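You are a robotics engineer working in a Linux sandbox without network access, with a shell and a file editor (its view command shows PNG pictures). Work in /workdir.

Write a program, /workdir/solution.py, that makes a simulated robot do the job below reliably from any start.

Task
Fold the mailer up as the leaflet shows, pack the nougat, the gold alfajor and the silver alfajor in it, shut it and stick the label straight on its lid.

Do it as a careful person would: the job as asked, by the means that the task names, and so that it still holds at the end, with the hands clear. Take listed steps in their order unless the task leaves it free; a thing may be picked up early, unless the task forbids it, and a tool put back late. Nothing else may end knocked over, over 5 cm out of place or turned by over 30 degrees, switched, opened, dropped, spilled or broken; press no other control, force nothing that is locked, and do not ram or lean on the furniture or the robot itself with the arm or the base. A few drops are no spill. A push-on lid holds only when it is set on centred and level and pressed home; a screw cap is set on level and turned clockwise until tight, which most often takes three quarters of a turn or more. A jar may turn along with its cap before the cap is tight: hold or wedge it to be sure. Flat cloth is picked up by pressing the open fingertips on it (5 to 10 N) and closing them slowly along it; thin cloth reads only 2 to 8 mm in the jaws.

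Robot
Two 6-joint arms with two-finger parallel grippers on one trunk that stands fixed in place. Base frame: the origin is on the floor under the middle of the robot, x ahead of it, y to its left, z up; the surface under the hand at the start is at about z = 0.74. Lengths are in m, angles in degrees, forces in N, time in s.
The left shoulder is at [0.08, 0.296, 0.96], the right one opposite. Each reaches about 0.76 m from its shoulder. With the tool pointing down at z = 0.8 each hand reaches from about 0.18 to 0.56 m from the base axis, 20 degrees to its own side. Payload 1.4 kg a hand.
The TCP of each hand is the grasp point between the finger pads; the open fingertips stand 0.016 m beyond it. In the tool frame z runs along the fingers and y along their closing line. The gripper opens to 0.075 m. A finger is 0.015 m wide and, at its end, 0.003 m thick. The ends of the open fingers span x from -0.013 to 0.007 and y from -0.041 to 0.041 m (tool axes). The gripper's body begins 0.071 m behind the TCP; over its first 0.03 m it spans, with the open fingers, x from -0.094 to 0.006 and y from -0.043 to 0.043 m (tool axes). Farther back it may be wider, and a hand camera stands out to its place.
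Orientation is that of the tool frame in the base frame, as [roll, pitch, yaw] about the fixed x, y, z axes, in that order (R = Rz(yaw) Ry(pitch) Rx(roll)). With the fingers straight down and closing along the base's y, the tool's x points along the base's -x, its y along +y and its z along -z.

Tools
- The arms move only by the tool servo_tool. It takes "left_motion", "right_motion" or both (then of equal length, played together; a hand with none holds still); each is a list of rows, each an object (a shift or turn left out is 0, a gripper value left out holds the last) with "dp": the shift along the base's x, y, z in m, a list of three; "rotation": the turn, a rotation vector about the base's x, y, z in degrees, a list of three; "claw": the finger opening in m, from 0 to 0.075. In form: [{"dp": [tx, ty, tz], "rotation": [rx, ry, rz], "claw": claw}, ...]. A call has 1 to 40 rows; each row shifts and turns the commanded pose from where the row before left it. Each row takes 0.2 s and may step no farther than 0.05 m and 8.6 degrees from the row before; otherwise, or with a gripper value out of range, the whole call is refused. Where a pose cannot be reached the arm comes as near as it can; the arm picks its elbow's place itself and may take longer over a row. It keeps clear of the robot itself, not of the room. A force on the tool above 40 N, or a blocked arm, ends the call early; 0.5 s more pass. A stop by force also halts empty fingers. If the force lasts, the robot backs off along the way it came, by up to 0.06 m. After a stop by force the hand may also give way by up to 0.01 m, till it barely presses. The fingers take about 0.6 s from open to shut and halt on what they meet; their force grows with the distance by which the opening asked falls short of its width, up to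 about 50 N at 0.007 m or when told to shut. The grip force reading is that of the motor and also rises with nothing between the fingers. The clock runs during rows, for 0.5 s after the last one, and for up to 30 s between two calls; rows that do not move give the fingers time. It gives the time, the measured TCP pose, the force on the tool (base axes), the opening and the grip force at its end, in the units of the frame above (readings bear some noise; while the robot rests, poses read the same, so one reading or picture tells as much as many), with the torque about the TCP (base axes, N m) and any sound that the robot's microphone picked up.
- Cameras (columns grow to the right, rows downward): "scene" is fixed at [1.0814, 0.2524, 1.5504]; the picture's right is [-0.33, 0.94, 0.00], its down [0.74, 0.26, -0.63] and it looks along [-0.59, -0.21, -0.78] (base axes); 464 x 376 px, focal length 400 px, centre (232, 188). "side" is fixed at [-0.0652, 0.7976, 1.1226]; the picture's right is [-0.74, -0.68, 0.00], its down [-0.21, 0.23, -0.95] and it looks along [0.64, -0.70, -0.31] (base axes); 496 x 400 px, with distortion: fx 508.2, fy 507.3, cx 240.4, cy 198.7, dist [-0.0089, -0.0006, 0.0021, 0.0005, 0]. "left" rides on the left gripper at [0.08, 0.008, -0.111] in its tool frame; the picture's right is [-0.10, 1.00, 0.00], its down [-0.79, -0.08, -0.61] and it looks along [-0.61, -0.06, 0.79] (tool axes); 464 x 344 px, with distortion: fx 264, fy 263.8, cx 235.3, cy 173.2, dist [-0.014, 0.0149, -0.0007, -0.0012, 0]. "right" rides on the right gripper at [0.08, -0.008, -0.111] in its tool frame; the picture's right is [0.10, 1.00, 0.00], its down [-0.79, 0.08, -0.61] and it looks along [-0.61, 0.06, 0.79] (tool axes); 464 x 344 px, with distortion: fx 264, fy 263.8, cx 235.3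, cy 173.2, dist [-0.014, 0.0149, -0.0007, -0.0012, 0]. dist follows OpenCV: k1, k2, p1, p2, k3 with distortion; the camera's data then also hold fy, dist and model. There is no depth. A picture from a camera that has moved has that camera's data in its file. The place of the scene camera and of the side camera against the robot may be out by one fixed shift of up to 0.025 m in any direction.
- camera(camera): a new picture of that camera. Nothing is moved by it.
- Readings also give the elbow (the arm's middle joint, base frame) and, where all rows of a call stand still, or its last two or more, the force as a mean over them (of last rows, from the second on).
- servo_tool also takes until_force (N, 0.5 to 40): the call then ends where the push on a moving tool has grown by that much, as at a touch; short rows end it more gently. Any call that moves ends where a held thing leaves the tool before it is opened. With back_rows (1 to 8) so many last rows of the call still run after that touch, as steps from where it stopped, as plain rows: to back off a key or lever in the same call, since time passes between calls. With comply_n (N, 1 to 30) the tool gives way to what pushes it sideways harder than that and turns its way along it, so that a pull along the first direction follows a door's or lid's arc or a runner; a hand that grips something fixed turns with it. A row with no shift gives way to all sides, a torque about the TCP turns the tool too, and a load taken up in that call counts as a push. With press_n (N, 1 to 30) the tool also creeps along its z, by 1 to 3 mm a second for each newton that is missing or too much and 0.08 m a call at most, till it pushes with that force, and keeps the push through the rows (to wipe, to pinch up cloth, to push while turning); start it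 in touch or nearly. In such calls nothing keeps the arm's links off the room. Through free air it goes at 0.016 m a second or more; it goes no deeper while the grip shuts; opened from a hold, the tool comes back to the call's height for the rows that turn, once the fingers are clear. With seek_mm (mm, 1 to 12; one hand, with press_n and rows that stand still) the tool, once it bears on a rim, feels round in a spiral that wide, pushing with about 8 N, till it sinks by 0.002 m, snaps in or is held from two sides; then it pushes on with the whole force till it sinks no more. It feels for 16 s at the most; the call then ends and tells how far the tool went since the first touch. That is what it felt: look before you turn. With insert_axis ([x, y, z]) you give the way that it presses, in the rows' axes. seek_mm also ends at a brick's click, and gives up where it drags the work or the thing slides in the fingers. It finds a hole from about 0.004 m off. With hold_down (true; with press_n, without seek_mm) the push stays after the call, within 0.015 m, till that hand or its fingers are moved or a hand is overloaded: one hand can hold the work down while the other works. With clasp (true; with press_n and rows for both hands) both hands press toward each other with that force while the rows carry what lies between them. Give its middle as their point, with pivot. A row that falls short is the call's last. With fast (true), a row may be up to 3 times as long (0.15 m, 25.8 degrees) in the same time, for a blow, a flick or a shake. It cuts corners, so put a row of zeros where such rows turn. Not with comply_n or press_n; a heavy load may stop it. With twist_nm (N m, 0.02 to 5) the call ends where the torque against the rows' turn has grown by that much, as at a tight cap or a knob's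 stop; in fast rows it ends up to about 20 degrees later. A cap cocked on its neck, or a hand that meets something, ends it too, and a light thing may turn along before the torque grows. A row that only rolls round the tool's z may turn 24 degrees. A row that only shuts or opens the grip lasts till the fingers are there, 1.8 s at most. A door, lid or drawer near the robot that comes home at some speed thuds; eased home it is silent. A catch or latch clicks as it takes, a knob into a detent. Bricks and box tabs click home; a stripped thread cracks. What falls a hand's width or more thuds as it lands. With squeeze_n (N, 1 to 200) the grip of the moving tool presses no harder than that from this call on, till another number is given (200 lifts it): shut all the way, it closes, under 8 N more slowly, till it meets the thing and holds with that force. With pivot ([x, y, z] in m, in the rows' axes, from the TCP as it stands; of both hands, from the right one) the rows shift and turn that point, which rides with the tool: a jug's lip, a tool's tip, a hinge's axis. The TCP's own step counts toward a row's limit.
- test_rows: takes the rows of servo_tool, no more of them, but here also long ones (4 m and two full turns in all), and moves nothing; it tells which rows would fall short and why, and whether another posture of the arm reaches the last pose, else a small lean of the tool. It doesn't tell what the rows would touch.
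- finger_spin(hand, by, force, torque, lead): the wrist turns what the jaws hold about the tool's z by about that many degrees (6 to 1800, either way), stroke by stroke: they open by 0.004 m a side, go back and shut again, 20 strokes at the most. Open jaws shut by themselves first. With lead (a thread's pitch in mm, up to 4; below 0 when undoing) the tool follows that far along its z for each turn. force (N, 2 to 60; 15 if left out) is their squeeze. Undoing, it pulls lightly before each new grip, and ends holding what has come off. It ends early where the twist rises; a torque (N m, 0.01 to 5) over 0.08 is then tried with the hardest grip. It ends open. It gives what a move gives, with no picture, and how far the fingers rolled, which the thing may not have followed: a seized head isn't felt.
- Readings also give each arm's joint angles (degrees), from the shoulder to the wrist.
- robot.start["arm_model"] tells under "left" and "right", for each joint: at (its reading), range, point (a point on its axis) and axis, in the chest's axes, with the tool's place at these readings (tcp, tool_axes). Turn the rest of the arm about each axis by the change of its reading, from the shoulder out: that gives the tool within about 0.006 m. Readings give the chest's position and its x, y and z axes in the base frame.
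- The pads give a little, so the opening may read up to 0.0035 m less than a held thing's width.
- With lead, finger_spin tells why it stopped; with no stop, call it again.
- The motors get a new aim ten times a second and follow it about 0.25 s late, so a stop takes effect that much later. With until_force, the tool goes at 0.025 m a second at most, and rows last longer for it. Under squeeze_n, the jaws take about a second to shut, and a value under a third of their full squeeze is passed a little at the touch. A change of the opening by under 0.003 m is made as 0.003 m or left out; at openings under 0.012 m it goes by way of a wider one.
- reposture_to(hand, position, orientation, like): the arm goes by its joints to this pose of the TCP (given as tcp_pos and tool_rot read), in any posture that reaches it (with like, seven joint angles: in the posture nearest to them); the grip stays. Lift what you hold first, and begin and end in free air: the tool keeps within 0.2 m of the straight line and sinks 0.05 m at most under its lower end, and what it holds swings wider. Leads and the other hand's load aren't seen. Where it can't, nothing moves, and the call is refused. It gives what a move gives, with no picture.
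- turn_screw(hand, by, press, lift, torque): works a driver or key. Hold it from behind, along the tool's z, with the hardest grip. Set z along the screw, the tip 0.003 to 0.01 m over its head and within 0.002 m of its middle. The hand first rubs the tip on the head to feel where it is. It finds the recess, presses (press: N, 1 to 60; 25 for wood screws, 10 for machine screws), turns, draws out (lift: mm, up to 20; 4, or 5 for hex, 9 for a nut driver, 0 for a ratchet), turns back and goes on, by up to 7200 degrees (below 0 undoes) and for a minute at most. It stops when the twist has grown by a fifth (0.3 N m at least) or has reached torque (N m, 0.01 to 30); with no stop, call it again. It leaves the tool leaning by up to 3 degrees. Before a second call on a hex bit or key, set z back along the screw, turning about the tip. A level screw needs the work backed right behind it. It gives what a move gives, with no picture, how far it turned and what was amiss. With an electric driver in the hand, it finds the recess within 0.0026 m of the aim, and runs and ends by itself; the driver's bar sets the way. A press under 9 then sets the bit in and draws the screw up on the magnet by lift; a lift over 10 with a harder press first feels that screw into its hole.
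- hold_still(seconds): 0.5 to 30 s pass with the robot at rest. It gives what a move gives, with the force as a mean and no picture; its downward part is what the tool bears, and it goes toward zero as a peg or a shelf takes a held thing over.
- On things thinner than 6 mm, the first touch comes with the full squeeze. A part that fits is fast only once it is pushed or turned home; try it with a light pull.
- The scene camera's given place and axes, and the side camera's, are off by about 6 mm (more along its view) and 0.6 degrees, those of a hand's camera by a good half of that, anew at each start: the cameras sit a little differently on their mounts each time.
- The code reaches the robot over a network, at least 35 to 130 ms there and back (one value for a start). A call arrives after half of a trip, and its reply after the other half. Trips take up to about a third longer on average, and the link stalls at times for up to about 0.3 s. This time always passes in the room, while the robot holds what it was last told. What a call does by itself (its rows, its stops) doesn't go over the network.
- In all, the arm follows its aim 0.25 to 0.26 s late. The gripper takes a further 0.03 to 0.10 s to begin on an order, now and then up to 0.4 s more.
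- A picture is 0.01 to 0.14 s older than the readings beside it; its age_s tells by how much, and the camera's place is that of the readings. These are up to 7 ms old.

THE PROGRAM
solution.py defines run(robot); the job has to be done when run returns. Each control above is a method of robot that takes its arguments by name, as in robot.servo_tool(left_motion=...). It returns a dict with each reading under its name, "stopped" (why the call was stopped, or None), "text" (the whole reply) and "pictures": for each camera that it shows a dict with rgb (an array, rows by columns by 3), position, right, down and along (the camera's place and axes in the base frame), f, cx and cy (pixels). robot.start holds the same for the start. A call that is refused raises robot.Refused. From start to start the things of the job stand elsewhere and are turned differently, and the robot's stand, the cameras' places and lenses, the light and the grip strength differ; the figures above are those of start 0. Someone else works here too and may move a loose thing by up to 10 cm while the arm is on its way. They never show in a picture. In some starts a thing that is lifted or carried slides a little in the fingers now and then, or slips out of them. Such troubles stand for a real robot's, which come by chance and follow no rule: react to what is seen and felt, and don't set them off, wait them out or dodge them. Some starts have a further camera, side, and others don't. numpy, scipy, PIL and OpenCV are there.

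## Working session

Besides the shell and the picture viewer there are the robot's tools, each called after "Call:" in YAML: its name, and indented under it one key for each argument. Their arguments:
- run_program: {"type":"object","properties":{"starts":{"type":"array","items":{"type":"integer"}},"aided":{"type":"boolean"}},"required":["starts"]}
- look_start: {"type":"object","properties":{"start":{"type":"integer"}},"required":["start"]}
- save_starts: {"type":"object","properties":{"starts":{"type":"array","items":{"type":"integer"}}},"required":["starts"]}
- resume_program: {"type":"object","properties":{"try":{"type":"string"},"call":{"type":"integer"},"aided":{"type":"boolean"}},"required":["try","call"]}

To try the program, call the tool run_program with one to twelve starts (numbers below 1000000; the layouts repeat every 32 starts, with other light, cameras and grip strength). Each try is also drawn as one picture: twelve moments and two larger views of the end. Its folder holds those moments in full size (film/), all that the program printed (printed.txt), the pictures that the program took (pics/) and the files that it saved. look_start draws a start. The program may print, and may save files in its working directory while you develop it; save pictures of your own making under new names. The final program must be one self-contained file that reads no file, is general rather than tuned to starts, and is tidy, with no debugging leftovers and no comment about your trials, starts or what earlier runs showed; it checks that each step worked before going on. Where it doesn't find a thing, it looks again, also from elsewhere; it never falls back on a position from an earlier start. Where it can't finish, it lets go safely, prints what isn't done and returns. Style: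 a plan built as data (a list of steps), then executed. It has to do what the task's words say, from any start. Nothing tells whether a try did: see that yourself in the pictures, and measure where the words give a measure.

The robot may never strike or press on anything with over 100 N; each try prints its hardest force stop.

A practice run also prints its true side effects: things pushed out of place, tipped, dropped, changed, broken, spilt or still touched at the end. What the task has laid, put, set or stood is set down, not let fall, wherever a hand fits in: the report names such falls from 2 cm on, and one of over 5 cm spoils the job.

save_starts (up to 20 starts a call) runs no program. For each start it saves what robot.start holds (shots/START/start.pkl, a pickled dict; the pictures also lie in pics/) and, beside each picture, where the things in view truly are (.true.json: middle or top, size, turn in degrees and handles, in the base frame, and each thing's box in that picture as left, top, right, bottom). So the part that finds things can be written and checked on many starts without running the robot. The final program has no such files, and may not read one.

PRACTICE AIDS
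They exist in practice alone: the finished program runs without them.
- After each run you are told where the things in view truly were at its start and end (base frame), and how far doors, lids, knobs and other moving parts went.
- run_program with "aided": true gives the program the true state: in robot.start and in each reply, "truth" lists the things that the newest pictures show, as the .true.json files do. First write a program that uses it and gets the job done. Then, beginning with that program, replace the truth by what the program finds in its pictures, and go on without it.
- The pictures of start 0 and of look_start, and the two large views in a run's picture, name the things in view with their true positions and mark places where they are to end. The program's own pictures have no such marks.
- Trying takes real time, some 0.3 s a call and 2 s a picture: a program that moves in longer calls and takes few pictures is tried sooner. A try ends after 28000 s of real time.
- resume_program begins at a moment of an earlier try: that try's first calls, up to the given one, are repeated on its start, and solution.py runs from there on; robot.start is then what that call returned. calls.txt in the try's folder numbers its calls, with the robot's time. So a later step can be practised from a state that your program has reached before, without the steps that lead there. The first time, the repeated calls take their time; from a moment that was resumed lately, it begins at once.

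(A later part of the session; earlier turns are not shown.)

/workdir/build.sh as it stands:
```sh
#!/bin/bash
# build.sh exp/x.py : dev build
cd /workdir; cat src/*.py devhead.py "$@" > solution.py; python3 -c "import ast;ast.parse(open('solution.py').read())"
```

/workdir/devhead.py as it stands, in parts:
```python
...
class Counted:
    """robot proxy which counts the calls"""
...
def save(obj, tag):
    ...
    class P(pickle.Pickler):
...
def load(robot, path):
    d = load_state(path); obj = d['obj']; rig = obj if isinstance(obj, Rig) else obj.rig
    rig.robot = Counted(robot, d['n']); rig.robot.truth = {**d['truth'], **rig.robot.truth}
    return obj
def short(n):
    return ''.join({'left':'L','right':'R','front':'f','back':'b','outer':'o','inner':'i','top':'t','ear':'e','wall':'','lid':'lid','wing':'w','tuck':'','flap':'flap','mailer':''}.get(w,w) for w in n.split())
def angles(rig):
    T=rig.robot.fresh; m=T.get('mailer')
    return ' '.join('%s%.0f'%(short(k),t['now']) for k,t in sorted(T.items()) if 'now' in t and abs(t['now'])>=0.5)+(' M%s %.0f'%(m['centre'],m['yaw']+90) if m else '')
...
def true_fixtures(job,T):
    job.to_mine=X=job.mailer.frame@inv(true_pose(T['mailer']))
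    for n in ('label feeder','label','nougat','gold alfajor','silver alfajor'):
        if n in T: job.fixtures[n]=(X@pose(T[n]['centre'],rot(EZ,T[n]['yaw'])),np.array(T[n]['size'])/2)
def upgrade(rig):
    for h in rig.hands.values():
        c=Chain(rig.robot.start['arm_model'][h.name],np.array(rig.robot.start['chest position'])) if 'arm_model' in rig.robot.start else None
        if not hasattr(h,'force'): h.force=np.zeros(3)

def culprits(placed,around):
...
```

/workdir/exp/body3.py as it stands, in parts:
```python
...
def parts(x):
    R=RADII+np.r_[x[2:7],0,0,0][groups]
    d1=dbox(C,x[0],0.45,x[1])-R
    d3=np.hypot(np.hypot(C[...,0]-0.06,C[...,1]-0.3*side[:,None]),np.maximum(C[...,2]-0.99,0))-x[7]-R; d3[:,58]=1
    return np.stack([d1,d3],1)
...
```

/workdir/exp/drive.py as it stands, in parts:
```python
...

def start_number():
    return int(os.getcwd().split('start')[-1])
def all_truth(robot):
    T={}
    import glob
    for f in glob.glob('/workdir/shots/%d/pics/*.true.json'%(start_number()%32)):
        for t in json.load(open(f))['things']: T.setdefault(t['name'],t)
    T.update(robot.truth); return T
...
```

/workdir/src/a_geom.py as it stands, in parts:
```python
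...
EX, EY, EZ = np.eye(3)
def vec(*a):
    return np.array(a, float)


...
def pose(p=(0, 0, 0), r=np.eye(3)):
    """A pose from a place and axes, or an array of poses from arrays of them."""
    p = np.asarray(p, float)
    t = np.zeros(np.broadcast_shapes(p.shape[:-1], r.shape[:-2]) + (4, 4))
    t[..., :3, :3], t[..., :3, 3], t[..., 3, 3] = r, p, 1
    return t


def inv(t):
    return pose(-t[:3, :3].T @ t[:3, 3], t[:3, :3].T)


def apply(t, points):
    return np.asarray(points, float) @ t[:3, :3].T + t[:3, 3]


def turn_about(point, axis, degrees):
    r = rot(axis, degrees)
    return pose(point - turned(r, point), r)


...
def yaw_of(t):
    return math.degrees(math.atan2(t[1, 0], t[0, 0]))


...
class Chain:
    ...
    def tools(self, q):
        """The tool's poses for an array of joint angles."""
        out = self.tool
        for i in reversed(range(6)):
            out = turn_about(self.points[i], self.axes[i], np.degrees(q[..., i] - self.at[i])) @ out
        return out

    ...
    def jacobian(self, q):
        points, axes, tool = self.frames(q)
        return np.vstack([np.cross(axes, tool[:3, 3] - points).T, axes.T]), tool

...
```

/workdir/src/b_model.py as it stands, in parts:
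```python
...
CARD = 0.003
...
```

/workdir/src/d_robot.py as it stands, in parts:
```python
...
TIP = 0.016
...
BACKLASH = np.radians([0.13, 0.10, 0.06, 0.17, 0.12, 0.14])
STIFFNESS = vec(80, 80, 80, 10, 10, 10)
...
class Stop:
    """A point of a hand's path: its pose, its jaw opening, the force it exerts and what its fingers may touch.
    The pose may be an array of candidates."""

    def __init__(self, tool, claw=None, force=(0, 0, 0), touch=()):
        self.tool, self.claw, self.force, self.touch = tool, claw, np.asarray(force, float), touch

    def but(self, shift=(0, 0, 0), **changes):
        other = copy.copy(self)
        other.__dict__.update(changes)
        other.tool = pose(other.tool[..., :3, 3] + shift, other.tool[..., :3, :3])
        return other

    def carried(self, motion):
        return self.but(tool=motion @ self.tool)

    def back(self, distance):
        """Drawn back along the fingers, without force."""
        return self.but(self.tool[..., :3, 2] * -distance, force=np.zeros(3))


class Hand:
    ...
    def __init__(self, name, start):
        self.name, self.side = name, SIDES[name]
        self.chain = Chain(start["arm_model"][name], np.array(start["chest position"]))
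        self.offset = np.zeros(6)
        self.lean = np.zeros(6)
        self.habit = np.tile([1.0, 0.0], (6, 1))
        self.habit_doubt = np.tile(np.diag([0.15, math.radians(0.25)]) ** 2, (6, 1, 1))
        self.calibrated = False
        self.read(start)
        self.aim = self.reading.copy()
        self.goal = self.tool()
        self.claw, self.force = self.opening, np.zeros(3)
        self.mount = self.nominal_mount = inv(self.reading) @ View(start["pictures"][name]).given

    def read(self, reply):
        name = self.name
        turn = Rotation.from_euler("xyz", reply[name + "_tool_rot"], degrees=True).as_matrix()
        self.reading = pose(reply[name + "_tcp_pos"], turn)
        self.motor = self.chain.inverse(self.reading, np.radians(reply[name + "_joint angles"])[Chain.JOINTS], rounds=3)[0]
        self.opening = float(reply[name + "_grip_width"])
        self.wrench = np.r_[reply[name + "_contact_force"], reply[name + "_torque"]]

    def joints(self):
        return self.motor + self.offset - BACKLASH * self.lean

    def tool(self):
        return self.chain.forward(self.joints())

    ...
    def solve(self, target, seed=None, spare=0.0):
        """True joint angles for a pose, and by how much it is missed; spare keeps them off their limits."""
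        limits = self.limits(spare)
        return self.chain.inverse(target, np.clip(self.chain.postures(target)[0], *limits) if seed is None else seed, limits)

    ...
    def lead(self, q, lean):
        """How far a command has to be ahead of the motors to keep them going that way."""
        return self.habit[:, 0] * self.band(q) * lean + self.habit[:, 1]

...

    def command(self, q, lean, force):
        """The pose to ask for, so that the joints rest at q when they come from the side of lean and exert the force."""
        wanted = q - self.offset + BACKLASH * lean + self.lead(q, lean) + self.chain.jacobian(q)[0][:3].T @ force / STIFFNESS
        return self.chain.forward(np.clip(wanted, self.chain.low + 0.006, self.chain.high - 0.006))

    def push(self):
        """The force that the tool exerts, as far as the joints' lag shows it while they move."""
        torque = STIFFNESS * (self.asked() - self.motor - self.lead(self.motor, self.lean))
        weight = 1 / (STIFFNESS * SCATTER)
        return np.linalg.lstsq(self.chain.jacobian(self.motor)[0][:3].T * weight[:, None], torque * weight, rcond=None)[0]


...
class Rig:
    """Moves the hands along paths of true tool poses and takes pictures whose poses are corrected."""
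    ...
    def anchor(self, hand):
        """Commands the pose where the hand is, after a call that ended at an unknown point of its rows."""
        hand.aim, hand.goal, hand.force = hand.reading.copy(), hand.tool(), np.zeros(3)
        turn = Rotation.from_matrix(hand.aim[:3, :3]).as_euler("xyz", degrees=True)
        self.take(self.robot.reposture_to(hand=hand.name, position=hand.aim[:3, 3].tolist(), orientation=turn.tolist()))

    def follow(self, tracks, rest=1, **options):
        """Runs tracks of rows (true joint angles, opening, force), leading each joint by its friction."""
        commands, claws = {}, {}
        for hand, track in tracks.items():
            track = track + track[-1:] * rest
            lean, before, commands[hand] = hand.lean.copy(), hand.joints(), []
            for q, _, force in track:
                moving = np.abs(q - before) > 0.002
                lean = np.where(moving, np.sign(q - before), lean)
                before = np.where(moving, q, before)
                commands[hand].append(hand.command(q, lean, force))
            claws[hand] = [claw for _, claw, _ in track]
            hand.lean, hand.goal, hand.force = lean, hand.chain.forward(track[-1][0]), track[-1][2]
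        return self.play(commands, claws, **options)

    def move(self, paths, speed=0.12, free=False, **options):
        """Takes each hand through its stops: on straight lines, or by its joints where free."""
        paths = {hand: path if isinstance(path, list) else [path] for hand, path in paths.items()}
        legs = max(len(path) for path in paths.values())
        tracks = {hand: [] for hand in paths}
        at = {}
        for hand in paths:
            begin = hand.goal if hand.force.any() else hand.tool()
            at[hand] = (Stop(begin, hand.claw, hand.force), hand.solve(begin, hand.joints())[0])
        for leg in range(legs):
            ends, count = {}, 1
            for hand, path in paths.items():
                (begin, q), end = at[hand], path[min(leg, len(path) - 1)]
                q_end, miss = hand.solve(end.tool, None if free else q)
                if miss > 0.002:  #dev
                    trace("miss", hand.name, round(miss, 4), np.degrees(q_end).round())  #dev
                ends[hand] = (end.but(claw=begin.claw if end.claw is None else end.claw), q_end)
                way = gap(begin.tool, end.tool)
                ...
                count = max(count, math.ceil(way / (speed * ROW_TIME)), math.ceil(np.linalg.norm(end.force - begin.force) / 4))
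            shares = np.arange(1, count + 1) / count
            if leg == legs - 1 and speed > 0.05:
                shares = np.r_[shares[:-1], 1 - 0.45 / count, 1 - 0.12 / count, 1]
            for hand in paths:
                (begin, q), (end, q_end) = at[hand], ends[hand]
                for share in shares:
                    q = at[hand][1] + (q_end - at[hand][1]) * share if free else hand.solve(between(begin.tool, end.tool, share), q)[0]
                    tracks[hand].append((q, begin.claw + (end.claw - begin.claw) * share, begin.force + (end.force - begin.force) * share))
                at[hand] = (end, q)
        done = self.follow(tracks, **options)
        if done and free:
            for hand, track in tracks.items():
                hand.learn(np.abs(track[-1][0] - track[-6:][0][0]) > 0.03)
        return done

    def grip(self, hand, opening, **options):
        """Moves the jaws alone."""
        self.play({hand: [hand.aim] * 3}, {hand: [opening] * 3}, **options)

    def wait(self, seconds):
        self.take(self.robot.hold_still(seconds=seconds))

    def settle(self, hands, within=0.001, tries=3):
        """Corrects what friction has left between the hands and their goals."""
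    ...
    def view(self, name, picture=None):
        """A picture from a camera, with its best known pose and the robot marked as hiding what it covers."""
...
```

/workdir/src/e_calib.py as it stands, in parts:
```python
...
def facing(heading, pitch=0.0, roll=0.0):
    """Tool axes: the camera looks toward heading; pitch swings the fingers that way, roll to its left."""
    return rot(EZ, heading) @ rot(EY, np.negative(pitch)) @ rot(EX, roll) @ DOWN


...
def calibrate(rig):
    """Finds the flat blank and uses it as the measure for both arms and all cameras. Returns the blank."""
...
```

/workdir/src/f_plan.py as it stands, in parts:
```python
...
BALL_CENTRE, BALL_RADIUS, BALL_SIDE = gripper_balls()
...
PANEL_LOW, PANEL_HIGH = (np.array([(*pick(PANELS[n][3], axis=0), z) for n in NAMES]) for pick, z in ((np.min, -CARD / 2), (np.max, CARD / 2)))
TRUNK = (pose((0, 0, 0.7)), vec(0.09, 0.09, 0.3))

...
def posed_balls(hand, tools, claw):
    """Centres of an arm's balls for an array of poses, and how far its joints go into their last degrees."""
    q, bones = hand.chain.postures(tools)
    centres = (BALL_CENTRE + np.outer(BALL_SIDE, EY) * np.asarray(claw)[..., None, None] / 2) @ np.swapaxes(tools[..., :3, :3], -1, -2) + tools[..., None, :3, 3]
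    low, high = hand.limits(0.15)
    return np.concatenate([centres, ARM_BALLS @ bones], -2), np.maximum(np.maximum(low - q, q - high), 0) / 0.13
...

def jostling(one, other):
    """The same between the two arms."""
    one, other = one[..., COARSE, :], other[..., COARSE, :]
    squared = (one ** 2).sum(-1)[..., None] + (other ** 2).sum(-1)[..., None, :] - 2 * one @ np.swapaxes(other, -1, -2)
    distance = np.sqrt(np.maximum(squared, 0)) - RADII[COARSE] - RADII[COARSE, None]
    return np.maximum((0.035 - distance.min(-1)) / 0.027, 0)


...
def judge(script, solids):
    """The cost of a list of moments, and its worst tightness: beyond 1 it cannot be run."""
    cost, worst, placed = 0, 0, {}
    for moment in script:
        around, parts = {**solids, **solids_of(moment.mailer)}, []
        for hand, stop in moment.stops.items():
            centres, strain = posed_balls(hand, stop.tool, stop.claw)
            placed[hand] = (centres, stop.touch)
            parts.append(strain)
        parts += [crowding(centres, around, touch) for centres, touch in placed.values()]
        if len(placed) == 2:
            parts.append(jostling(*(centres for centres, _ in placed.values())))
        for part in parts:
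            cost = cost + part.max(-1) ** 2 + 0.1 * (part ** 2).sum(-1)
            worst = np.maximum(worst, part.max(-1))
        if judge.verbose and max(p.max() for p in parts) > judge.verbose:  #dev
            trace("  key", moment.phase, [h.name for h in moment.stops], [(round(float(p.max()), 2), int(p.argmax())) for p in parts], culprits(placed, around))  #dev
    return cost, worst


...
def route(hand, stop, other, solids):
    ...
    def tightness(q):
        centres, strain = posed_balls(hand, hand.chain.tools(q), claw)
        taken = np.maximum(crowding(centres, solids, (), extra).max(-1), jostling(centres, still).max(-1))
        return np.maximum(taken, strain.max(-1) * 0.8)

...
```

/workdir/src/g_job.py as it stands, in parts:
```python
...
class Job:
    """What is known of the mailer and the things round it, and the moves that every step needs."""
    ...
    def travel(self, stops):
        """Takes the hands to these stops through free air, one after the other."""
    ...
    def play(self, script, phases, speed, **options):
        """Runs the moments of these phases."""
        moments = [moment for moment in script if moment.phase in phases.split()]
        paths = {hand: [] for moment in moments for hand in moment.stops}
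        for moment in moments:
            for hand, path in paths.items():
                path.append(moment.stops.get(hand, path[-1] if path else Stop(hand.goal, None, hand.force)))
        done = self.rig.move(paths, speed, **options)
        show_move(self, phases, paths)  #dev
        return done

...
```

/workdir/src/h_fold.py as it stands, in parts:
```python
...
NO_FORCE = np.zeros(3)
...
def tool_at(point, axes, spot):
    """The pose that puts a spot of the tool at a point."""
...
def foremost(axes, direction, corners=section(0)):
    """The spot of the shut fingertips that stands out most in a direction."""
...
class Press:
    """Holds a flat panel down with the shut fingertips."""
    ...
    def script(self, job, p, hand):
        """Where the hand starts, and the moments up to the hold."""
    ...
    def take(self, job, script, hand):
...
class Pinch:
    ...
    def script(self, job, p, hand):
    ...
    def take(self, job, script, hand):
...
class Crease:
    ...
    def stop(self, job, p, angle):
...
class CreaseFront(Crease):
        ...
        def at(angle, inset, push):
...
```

```bash
cd /workdir; python3 - <<'E'
p='src/f_plan.py'; s=open(p).read()
s=s.replace('TRUNK = (pose((0, 0, 0.7)), vec(0.09, 0.09, 0.3))','TRUNK = (pose((0, 0, 0.9)), vec(0.06, 0.06, 0.5))\nPEDESTAL = (pose((0, 0, 0.5)), vec(0.146, 0.45, 0.35))')
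s=s.replace('''def jostling(''','''def cramping(tools):
    """The same against the robot's pedestal, from which the robot keeps the gripper as if it were wide open."""
    centres = (BALL_CENTRE + np.outer(BALL_SIDE, EY) * 0.0375) @ np.swapaxes(tools[..., :3, :3], -1, -2) + tools[..., None, :3, 3]
    beyond = np.abs(centres - PEDESTAL[0][:3, 3]) - PEDESTAL[1]
    distance = np.linalg.norm(np.maximum(beyond, 0), axis=-1) + np.minimum(beyond.max(-1), 0) - BALL_RADIUS
    return np.maximum((0.04 - distance + np.where(BALL_SIDE == 0, 0.008, 0.02)) / 0.025, 0).max(-1, keepdims=True)


def jostling(''')
s=s.replace("            parts.append(strain)\n","            parts += [strain, cramping(stop.tool)]\n")
s=s.replace('''        centres, strain = posed_balls(hand, hand.chain.tools(q), claw)
''','''        tools = hand.chain.tools(q)
        centres, strain = posed_balls(hand, tools, claw)
''').replace("return np.maximum(taken, strain.max(-1) * 0.8)","return np.maximum(taken, np.maximum(strain.max(-1), cramping(tools)[..., 0]) * 0.8)")
open(p,'w').write(s)
E
cat > exp/p8.py <<'E'
def run(robot):
    rig=Rig(Counted(robot)); job=Job(rig); T=all_truth(rig.robot)
    job.mailer=calibrate(rig); true_fixtures(job,T); save(job,'0'); L,R=rig.left,rig.right
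    H=Press("base",0,0); ready,hs=H.script(job,{"hold u":0.01,"hold v":0.04,"hold heading":-30,"hold pitch":10,"hold roll":-25},L)
    job.travel({L:ready}); H.take(job,hs,L); hold=hs[-1].stops[L].but(force=vec(0,0,-14)); rig.move({L:hold},0.03)
    def wall(): return rig.robot.fresh['mailer front wall']['now']
    F=job.mailer.frame; yaw=yaw_of(F); P=lambda u,v,w=0: apply(F,(u,v,w)); U,V=F[:3,0],F[:3,1]
    ax=facing(yaw+90,15,-38); at=foremost(ax,U); v=0.02
    loc=lambda: apply(inv(F),apply(R.tool(),at))
    st=lambda u,z,f=(0,0,0): Stop(tool_at(P(u,v,z),ax,at),0.0,f)
    job.travel({R:st(-0.15,0.04)})
    save(job,'1')
    for u in (-0.15,-0.116):
        rig.move({R:[st(-0.15,0.0),st(-0.15,-0.025),st(u,-0.025),st(u,-0.016)]},0.05)
        for z in (-0.01,-0.005,0,0.005,0.01,0.015,0.02,0.025,0.03,0.04,0.05):
            rig.move({R:st(u,z)},0.02)
            print('u %.3f z %.3f'%(u,z),(loc()*1e3).round(1),'wall',wall(),(R.push()@F[:3,:3]).round(1),(R.wrench[:3]@F[:3,:3]).round(1),R.lean,angles(rig))
        if u<-0.14: rig.move({R:st(u,0.0)},0.05)
    rig.wait(8); print('dwell',(loc()*1e3).round(1),'wall',wall(),(R.push()@F[:3,:3]).round(1))
    rig.view('scene'); rig.view('right')
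E
sed -n '/^def start_number/,/^def run/p' exp/drive.py | head -n -1 >> devhead.py; python3 - <<'E'
p='/workdir/exp/drive.py'; s=open(p).read()
a=s.index('def start_number'); b=s.index('def run'); open(p,'w').write(s[:a]+s[b:])
E
./build.sh exp/p8.py
```

```text
(no output)
```

Call:
run_program:
  starts: [20]
  aided: true

```text
start 20: the program ran to its end; ended at 112 s after 63 calls; force stops 0; side effects: sb box is still touched; picture: runs/024_start20/film.png
truly, at the start (base frame, m): mailer middle [0.447, 0.111, 0.741], turned -82.0 degrees; nougat middle [0.761, 0.306, 0.748], turned 86.0 degrees; mailer inside top [0.451, 0.112, 0.743], turned -82.0 degrees; gold alfajor middle [0.499, -0.255, 0.749], turned -48.0 degrees; silver alfajor middle [0.558, -0.404, 0.749], turned -18.0 degrees; label middle [0.591, -0.221, 0.815], turned -80.0 degrees; mailer left inner wall middle [0.419, 0.309, 0.741], turned to 0.0 degrees (shut 90.0, open 0.0); steel spout middle [0.391, -0.675, 0.764], turned -90.0 degrees; mailer left wall top middle [0.425, 0.27, 0.741], turned to 0.0 degrees (shut 90.0, open 0.0); mailer left front ear middle [0.344, 0.202, 0.741], turned to -0.0 degrees (shut 90.0, open 0.0); mailer left outer wall middle [0.43, 0.23, 0.741], turned to -0.0 degrees (shut 90.0, open 0.0); red trigger middle [0.425, -0.745, 0.769], turned -90.0 degrees; drying block middle [0.455, -0.71, 0.76], turned -90.0 degrees; dip tube middle [0.5, -0.765, 0.839], turned -90.0 degrees; mailer left back ear middle [0.521, 0.227, 0.741], turned to 0.0 degrees (shut 90.0, open 0.0); mailer front wall middle [0.358, 0.099, 0.741], turned to -0.0 degrees (shut 90.0, open 0.0)
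truly, at the end (base frame, m): mailer middle [0.447, 0.111, 0.741], turned -82.0 degrees; nougat middle [0.761, 0.306, 0.748], turned 86.0 degrees; mailer inside top [0.451, 0.112, 0.743], turned -82.0 degrees; gold alfajor middle [0.499, -0.255, 0.749], turned -48.0 degrees; silver alfajor middle [0.558, -0.404, 0.749], turned -18.0 degrees; label middle [0.591, -0.221, 0.815], turned -80.0 degrees; mailer front wall middle [0.358, 0.098, 0.742], turned to 0.2 degrees (shut 90.0, open 0.0); mailer left outer wall middle [0.43, 0.23, 0.741], turned to 0.0 degrees (shut 90.0, open 0.0); mailer back wall middle [0.537, 0.124, 0.741], turned to 0.0 degrees (shut 90.0, open 0.0); mailer left back ear middle [0.521, 0.227, 0.742], turned to 0.0 degrees (shut 90.0, open 0.0); mailer left front ear middle [0.344, 0.201, 0.742], turned to 0.0 degrees (shut 90.0, open 0.0); mailer left wall top middle [0.425, 0.269, 0.742], turned to -0.0 degrees (shut 90.0, open 0.0); mailer right front ear middle [0.374, -0.004, 0.742], turned to -0.0 degrees (shut 90.0, open 0.0); mailer left inner wall middle [0.419, 0.308, 0.742], turned to -0.0 degrees (shut 90.0, open 0.0); mailer right outer wall middle [0.464, -0.008, 0.741], turned to 0.0 degrees (shut 90.0, open 0.0); mailer right back ear middle [0.55, 0.021, 0.742], turned to 0.0 degrees (shut 90.0, open 0.0)
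truly, parts that move: mailer left inner wall turns from 90 (shut) to 0 (open) degrees: 0 at the start, 0 to 0 on the way, -0 at the end; mailer left wall top turns from 90 (shut) to 0 (open) degrees: 0 at the start, 0 to 0 on the way, -0 at the end; mailer left front ear turns from 90 (shut) to 0 (open) degrees: -0 at the start, -0 to -0 on the way, 0 at the end; mailer left outer wall turns from 90 (shut) to 0 (open) degrees: -0 at the start, -0 to -0 on the way, 0 at the end; mailer left back ear turns from 90 (shut) to 0 (open) degrees: 0 at the start, 0 to 0 on the way, 0 at the end; mailer front wall turns from 90 (shut) to 0 (open) degrees: -0 at the start, -0 to 7.7 on the way, 0.2 at the end; mailer right inner wall turns from 90 (shut) to 0 (open) degrees: 0 at the start, 0 to 0 on the way, 0 at the end; mailer right front ear turns from 90 (shut) to 0 (open) degrees: -0 at the start, -0 to -0 on the way, -0 at the end
.]  M[0.447, 0.111, 0.741] 8
u -0.150 z 0.040 [-149.2   21.9   43. ] wall 0.0 [ 0.2 -0.2 -0.4] [ 0.8 -0.3 -5.1] [-1. -1. -1.  1.  1.  1.]  M[0.447, 0.111, 0.741] 8
u -0.150 z 0.050 [-149.6   20.7   53. ] wall 0.0 [ 0.5  0.1 -0.7] [ 0.  -0.8 -5.4] [-1. -1. -1.  1.  1.  1.]  M[0.447, 0.111, 0.741] 8
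   [46 servo_tool] right hand out of reach, approached as far as the arm can: row 6 (row 6: the arm would meet the robot's body; short by 0.004 m and 0.0 degrees)
cut short None ["right hand out of reach, approached as far as the arm can: row 6 (row 6: the arm would meet the robot's body; short by 0.004 m and 0.0 degrees)"]
   [48 servo_tool] right hand out of reach, approached as far as the arm can: row 3 (row 3: the arm would meet the robot's body; short by 0.008 m and 0.0 degrees)
cut short None ["right hand out of reach, approached as far as the arm can: row 3 (row 3: the arm would meet the robot's body; short by 0.008 m and 0.0 degrees)"]
u -0.116 z -0.010 [-120.4   20.7  -10.4] wall 0.0 [ 1.4 -0.  -0.8] [-5.4 -7.5  4.2] [-1.  1. -1.  1. -1. -1.]  M[0.447, 0.111, 0.741] 8
u -0.116 z -0.005 [-120.3   20.7   -6. ] wall 3.7 [ 1.2 -0.1 -0.4] [-1.1  2.4 -7.2] [-1. -1. -1.  1.  1. -1.] f4 M[0.447, 0.111, 0.741] 8
u -0.116 z 0.000 [-120.3   20.5   -4.4] wall 4.6 [ 0.7 -0.   0.3] [-0.5  1.5 -7.2] [-1. -1. -1.  1.  1.  1.] f5 M[0.447, 0.111, 0.741] 8
u -0.116 z 0.005 [-121.8   19.1    1. ] wall 5.5 [ 1.1 -0.1  0.1] [ 3.3  8.5 -7. ] [-1. -1.  1.  1.  1.  1.] f6 M[0.447, 0.111, 0.741] 8
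u -0.116 z 0.010 [-122.3   18.1    4.2] wall 7.4 [ 1.  -0.1  0.3] [ 0.4  1.9 -7.4] [-1. -1. -1.  1.  1. -1.] f7 M[0.447, 0.111, 0.741] 8
u -0.116 z 0.015 [-123.    17.6    6.6] wall 7.7 [0.9 0.1 0.9] [-1.  -0.5 -8.4] [-1. -1. -1.  1.  1. -1.] f8 M[0.447, 0.111, 0.741] 8
u -0.116 z 0.020 [-120.3   17.1   19.5] wall 0.2 [ 1.9  0.9 -1.2] [-0.4 -0.1 -4.7] [-1. -1. -1.  1.  1. -1.]  M[0.447, 0.111, 0.741] 8
u -0.116 z 0.025 [-116.9   22.7   27. ] wall 0.2 [ 1.   0.2 -1. ] [-0.4  1.1 -5.4] [-1. -1. -1. -1.  1. -1.]  M[0.447, 0.111, 0.741] 8
u -0.116 z 0.030 [-117.3   18.9   30.2] wall 0.2 [ 0.2 -0.2 -0.7] [ 3.5  9.4 -5.1] [-1. -1.  1.  1.  1. -1.]  M[0.447, 0.111, 0.741] 8
u -0.116 z 0.040 [-116.    22.7   41.2] wall 0.2 [ 0.1 -0.3 -0.2] [-0.7  1.1 -4.6] [-1. -1. -1.  1. -1.  1.]  M[0.447, 0.111, 0.741] 8
u -0.116 z 0.050 [-116.7   22.2   50.4] wall 0.2 [-0.  -0.5  0. ] [-0.3 -0.9 -5.7] [-1. -1. -1.  1.  1.  1.]  M[0.447, 0.111, 0.741] 8
dwell [-115.5   23.    52.5] wall 0.2 [ 0.1 -0.4 -0. ]
```

```bash
cd /workdir; python3 - <<'E'
p='src/d_robot.py'; s=open(p).read()
s=s.replace('''    """A point of a hand's path: its pose, its jaw opening, the force it exerts and what its fingers may touch.
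    The pose may be an array of candidates."""

    def __init__(self, tool, claw=None, force=(0, 0, 0), touch=()):
        self.tool, self.claw, self.force, self.touch = tool, claw, np.asarray(force, float), touch
''','''    """A point of a hand's path: its pose, its jaw opening, the force that it exerts at a spot of the tool,
    and what its fingers may touch. The pose may be an array of candidates."""

    def __init__(self, tool, claw=None, force=(0, 0, 0), touch=(), spot=(0, 0, TIP)):
        self.tool, self.claw, self.force, self.touch, self.spot = tool, claw, np.asarray(force, float), touch, spot

    def load(self):
        return np.r_[self.force, self.spot]
''')
s=s.replace("self.claw, self.force = self.opening, np.zeros(3)","self.claw, self.load = self.opening, np.zeros(6)")
s=s.replace('''    def command(self, q, lean, force):
        """The pose to ask for, so that the joints rest at q when they come from the side of lean and exert the force."""
        wanted = q - self.offset + BACKLASH * lean + self.lead(q, lean) + self.chain.jacobian(q)[0][:3].T @ force / STIFFNESS
''','''    def held(self):
        """The stop at which the hand was last told to stay."""
        return Stop(self.goal, self.claw, self.load[:3], spot=self.load[3:])

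    def command(self, q, lean, load):
        """The pose to ask for, so that the joints rest at q when they come from the side of lean and exert the load."""
        jac, tool = self.chain.jacobian(q)
        torques = jac.T @ np.r_[load[:3], np.cross(tool[:3, :3] @ load[3:], load[:3])]
        wanted = q - self.offset + BACKLASH * lean + self.lead(q, lean) + torques / STIFFNESS
''')
s=s.replace("hand.aim, hand.goal, hand.force = hand.reading.copy(), hand.tool(), np.zeros(3)","hand.aim, hand.goal, hand.load = hand.reading.copy(), hand.tool(), np.zeros(6)")
s=s.replace("(true joint angles, opening, force)","(true joint angles, opening, load)").replace("for q, _, force in track:","for q, _, load in track:").replace("hand.command(q, lean, force))","hand.command(q, lean, load))")
s=s.replace("hand.lean, hand.goal, hand.force = lean,","hand.lean, hand.goal, hand.load = lean,")
s=s.replace('''            begin = hand.goal if hand.force.any() else hand.tool()
            at[hand] = (Stop(begin, hand.claw, hand.force), hand.solve(begin, hand.joints())[0])
''','''            begin = hand.held() if hand.load[:3].any() else Stop(hand.tool(), hand.claw)
            at[hand] = (begin, hand.solve(begin.tool, hand.joints())[0])
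''')
s=s.replace("begin.force + (end.force - begin.force) * share))","begin.load() + (end.load() - begin.load()) * share))")
open(p,'w').write(s)
p='src/g_job.py'; s=open(p).read()
s=s.replace("Stop(hand.goal, None, hand.force)","hand.held()")
open(p,'w').write(s)
p='devhead.py'; s=open(p).read()
s=s.replace("    return obj\ndef short","    for h in rig.hands.values():\n        if not hasattr(h,'load'): h.load=np.r_[h.force,0,0,0]\n    return obj\ndef short")
open(p,'w').write(s)
E
cat > exp/p9.py <<'E'
def run(robot):
    job=load(robot,'/workdir/runs/019_start14/state_0.pkl'); rig=job.rig; L,R=rig.left,rig.right
    def wall(): return rig.robot.fresh['mailer front wall']['now']
    F=job.mailer.frame; yaw=yaw_of(F); P=lambda u,v,w=0: apply(F,(u,v,w)); U,V=F[:3,0],F[:3,1]
    H=L; v=0.04
    ax=facing(yaw-90,8,3.0)
    sg=np.sign(ax[:,1]@U); at=vec(0.007,sg*0.039,TIP)
    down=Stop(tool_at(P(-0.0535,v,CARD/2),ax,at),0.075,spot=at)
    def log(tag):
        T=H.tool(); o=H.opening/2
        pin=apply(inv(F)@T,(0.007,sg*o,TIP)); pout=apply(inv(F)@T,(0.007,-sg*o,TIP))
        print('%-8s'%tag,'in',(pin*1e3).round(1),'out',(pout*1e3).round(1),'open %.1f'%(o*2e3),rig.reply[H.name+'_grip_force'],(H.push()@F[:3,:3]).round(1),angles(rig))
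    job.travel({H:down.but(EZ*0.04)}); rig.view('left')
    rig.move({H:down.but(EZ*0.006)},0.08); rig.settle([H],0.001,2); log('above')
    rig.move({H:[down,down.but(force=-12*EZ)]},0.03); log('down')
    rig.grip(H,0.0,squeeze_n=7); log('grip')
    rig.wait(0.5); log('grip')
    o=H.opening/2; at=vec(0.007,sg*(o+0.0015),TIP); pin=P(-0.0535,v,CARD/2)
    base=Stop(tool_at(pin,ax,at),0.0,-12*EZ,spot=at)
    for a in (4,8,12,16,20,25,30,36,42,50):
        rig.move({H:base.carried(turn_about(pin,V,a))},0.03); log('roll %d'%a)
    rig.wait(6); log('dwell'); rig.view('scene'); rig.view('left')
    rig.grip(H,0.075,squeeze_n=200); log('open')
    rig.move({H:H.held().but(force=NO_FORCE).back(0.05)},0.06); log('away')
E
./build.sh exp/p9.py
```

```text
(no output)
```

Call:
resume_program:
  try: "019_start14"
  call: 25
  aided: true

```text
start 14: the program ran to its end; ended at 92 s after 22 calls; force stops 0; side effects: none; picture: runs/025_start14/film.png
truly, at the start (base frame, m): mailer middle [0.456, 0.097, 0.741], turned -85.0 degrees; nougat middle [0.643, 0.29, 0.748], turned -30.0 degrees; mailer inside top [0.46, 0.097, 0.743], turned -85.0 degrees; gold alfajor middle [0.465, -0.243, 0.749], turned -52.0 degrees; silver alfajor middle [0.514, -0.333, 0.749], turned 104.0 degrees; label middle [0.549, -0.16, 0.815], turned -93.0 degrees; mailer front wall middle [0.366, 0.089, 0.741], turned to -0.0 degrees (shut 90.0, open 0.0); mailer left front ear middle [0.358, 0.193, 0.741], turned to -0.0 degrees (shut 90.0, open 0.0); mailer right inner wall middle [0.473, -0.102, 0.741], turned to 0.0 degrees (shut 90.0, open 0.0); mailer left outer wall middle [0.445, 0.216, 0.741], turned to -0.0 degrees (shut 90.0, open 0.0); mailer right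 front ear middle [0.376, -0.015, 0.741], turned to -0.0 degrees (shut 90.0, open 0.0); mailer right wall top middle [0.469, -0.063, 0.741], turned to 0.0 degrees (shut 90.0, open 0.0); mailer left wall top middle [0.442, 0.256, 0.741], turned to 0.0 degrees (shut 90.0, open 0.0); mailer right outer wall middle [0.466, -0.023, 0.741], turned to -0.0 degrees (shut 90.0, open 0.0); mailer left inner wall middle [0.439, 0.295, 0.741], turned to 0.0 degrees (shut 90.0, open 0.0); label feeder middle [0.59, -0.163, 0.777], turned -93.0 degrees
truly, at the end (base frame, m): mailer middle [0.459, 0.099, 0.742], turned -84.0 degrees; nougat middle [0.643, 0.29, 0.748], turned -30.0 degrees; mailer inside top [0.463, 0.099, 0.743], turned -84.0 degrees; gold alfajor middle [0.465, -0.243, 0.749], turned -52.0 degrees; silver alfajor middle [0.514, -0.333, 0.749], turned 104.0 degrees; label middle [0.549, -0.16, 0.815], turned -93.0 degrees; mailer left front ear middle [0.362, 0.193, 0.753], turned to 0.1 degrees (shut 90.0, open 0.0); mailer front wall middle [0.372, 0.09, 0.754], turned to 19.8 degrees (shut 90.0, open 0.0); mailer left outer wall middle [0.446, 0.218, 0.742], turned to 0.0 degrees (shut 90.0, open 0.0); mailer left wall top middle [0.442, 0.258, 0.742], turned to -0.0 degrees (shut 90.0, open 0.0); mailer right front ear middle [0.384, -0.014, 0.753], turned to 0.0 degrees (shut 90.0, open 0.0); mailer left back ear middle [0.537, 0.212, 0.742], turned to 0.0 degrees (shut 90.0, open 0.0); mailer left inner wall middle [0.438, 0.297, 0.742], turned to -0.0 degrees (shut 90.0, open 0.0); mailer back wall middle [0.549, 0.109, 0.742], turned to -0.1 degrees (shut 90.0, open 0.0); mailer right outer wall middle [0.472, -0.02, 0.742], turned to 0.0 degrees (shut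 90.0, open 0.0); mailer right back ear middle [0.559, 0.005, 0.742], turned to 0.1 degrees (shut 90.0, open 0.0)
truly, parts that move: mailer front wall turns from 90 (shut) to 0 (open) degrees: -0 at the start, -0 to 41.6 on the way, 19.8 at the end; mailer left front ear turns from 90 (shut) to 0 (open) degrees: -0 at the start, -0 to 0.1 on the way, 0.1 at the end; mailer right inner wall turns from 90 (shut) to 0 (open) degrees: 0 at the start, 0 to 0 on the way, 0 at the end; mailer left outer wall turns from 90 (shut) to 0 (open) degrees: -0 at the start, -0 to 0.2 on the way, 0 at the end; mailer right front ear turns from 90 (shut) to 0 (open) degrees: -0 at the start, -0 to -0 on the way, 0 at the end; mailer right wall top turns from 90 (shut) to 0 (open) degrees: 0 at the start, 0 to 0 on the way, -0 at the end; mailer left wall top turns from 90 (shut) to 0 (open) degrees: 0 at the start, 0 to 0 on the way, -0 at the end; mailer right outer wall turns from 90 (shut) to 0 (open) degrees: -0 at the start, -0 to 0.1 on the way, 0 at the end
above    in [-54.6  39.7   7.5] out [-129.4   39.2    3.6] open 74.9 0.1 [0.1 0.1 0.1]  M[0.456, 0.097, 0.741] 5
down     in [-58.2  39.6   1.4] out [-132.8   39.3   -1.5] open 74.6 0.1 [ -1.1  -0.3 -12.9]  M[0.456, 0.097, 0.741] 5
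grip     in [-64.3  39.5   0.3] out [-132.    39.3   -1.7] open 67.7 6.4 [ -0.9  -0.2 -12.9]  M[0.454, 0.097, 0.742] 5
grip     in [-64.3  39.5   0.3] out [-132.    39.3   -1.7] open 67.7 5.7 [ -0.9  -0.2 -12.9]  M[0.454, 0.097, 0.742] 5
roll 4   in [-62.4  40.3   1. ] out [-130.1   40.1    4.2] open 67.7 5.5 [ -0.5  -0.5 -12.8] f5 M[0.454, 0.097, 0.742] 5
roll 8   in [-61.8  40.6   1.3] out [-129.1   40.4    8.9] open 67.7 6.0 [ -0.7  -0.3 -12.5] f9 M[0.454, 0.097, 0.742] 5
roll 12  in [-61.6  40.6   1.7] out [-128.2   40.4   13.8] open 67.7 5.6 [ -0.7  -0.4 -12.4] f12 M[0.454, 0.097, 0.742] 5
roll 16  in [-61.1  40.3   2. ] out [-126.8   40.2   18.7] open 67.7 5.3 [ -0.6  -0.4 -12. ] f16 M[0.454, 0.097, 0.741] 5
roll 20  in [-60.7  40.2   2. ] out [-125.2   40.2   22.6] open 67.7 5.3 [ -0.9  -0.3 -12. ] f20 M[0.454, 0.097, 0.741] 5
roll 25  in [-60.2  40.    2.5] out [-122.6   39.9   28.7] open 67.7 5.2 [ -0.5  -0.4 -11.6] f25 M[0.454, 0.097, 0.741] 5
roll 30  in [-59.4  40.1   2.7] out [-119.2   40.    34.4] open 67.7 5.2 [ -0.1  -0.6 -11.1] f30 M[0.454, 0.097, 0.741] 5
roll 36  in [-58.6  39.9   3.2] out [-114.8   39.8   40.9] open 67.7 5.2 [  0.1  -0.4 -11.3] f36 M[0.454, 0.097, 0.741] 5
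roll 42  in [-56.4  38.5   3.4] out [-108.3   38.    45.3] open 66.7 6.0 [ -0.7   0.1 -12.3] f40 M[0.457, 0.097, 0.741] 6
miss left 0.0239 [ 21.  67.  60.  87.  63. -66.]
roll 50  in [-55.   37.2   3.1] out [-106.1   36.2   46. ] open 66.7 5.8 [ -1.6   0.3 -13.8] f42 M[0.459, 0.097, 0.741] 7
dwell    in [-55.1  37.2   3. ] out [-106.1   36.2   45.9] open 66.7 5.4 [ -1.8   0.4 -14. ] f42 M[0.458, 0.097, 0.741] 7
open     in [-52.4  37.1   1.1] out [-108.9   36.    48.7] open 73.9 0.1 [ -1.8   0.5 -14.1] f20 M[0.458, 0.097, 0.742] 7
miss left 0.0227 [ 19.  61.  60.  87.  64. -66.]
away     in [-38.8  55.9  28.5] out [-98.4  54.5  73.8] open 74.9 0.0 [-0.3  0.   0. ] f20 M[0.459, 0.099, 0.742] 6
```

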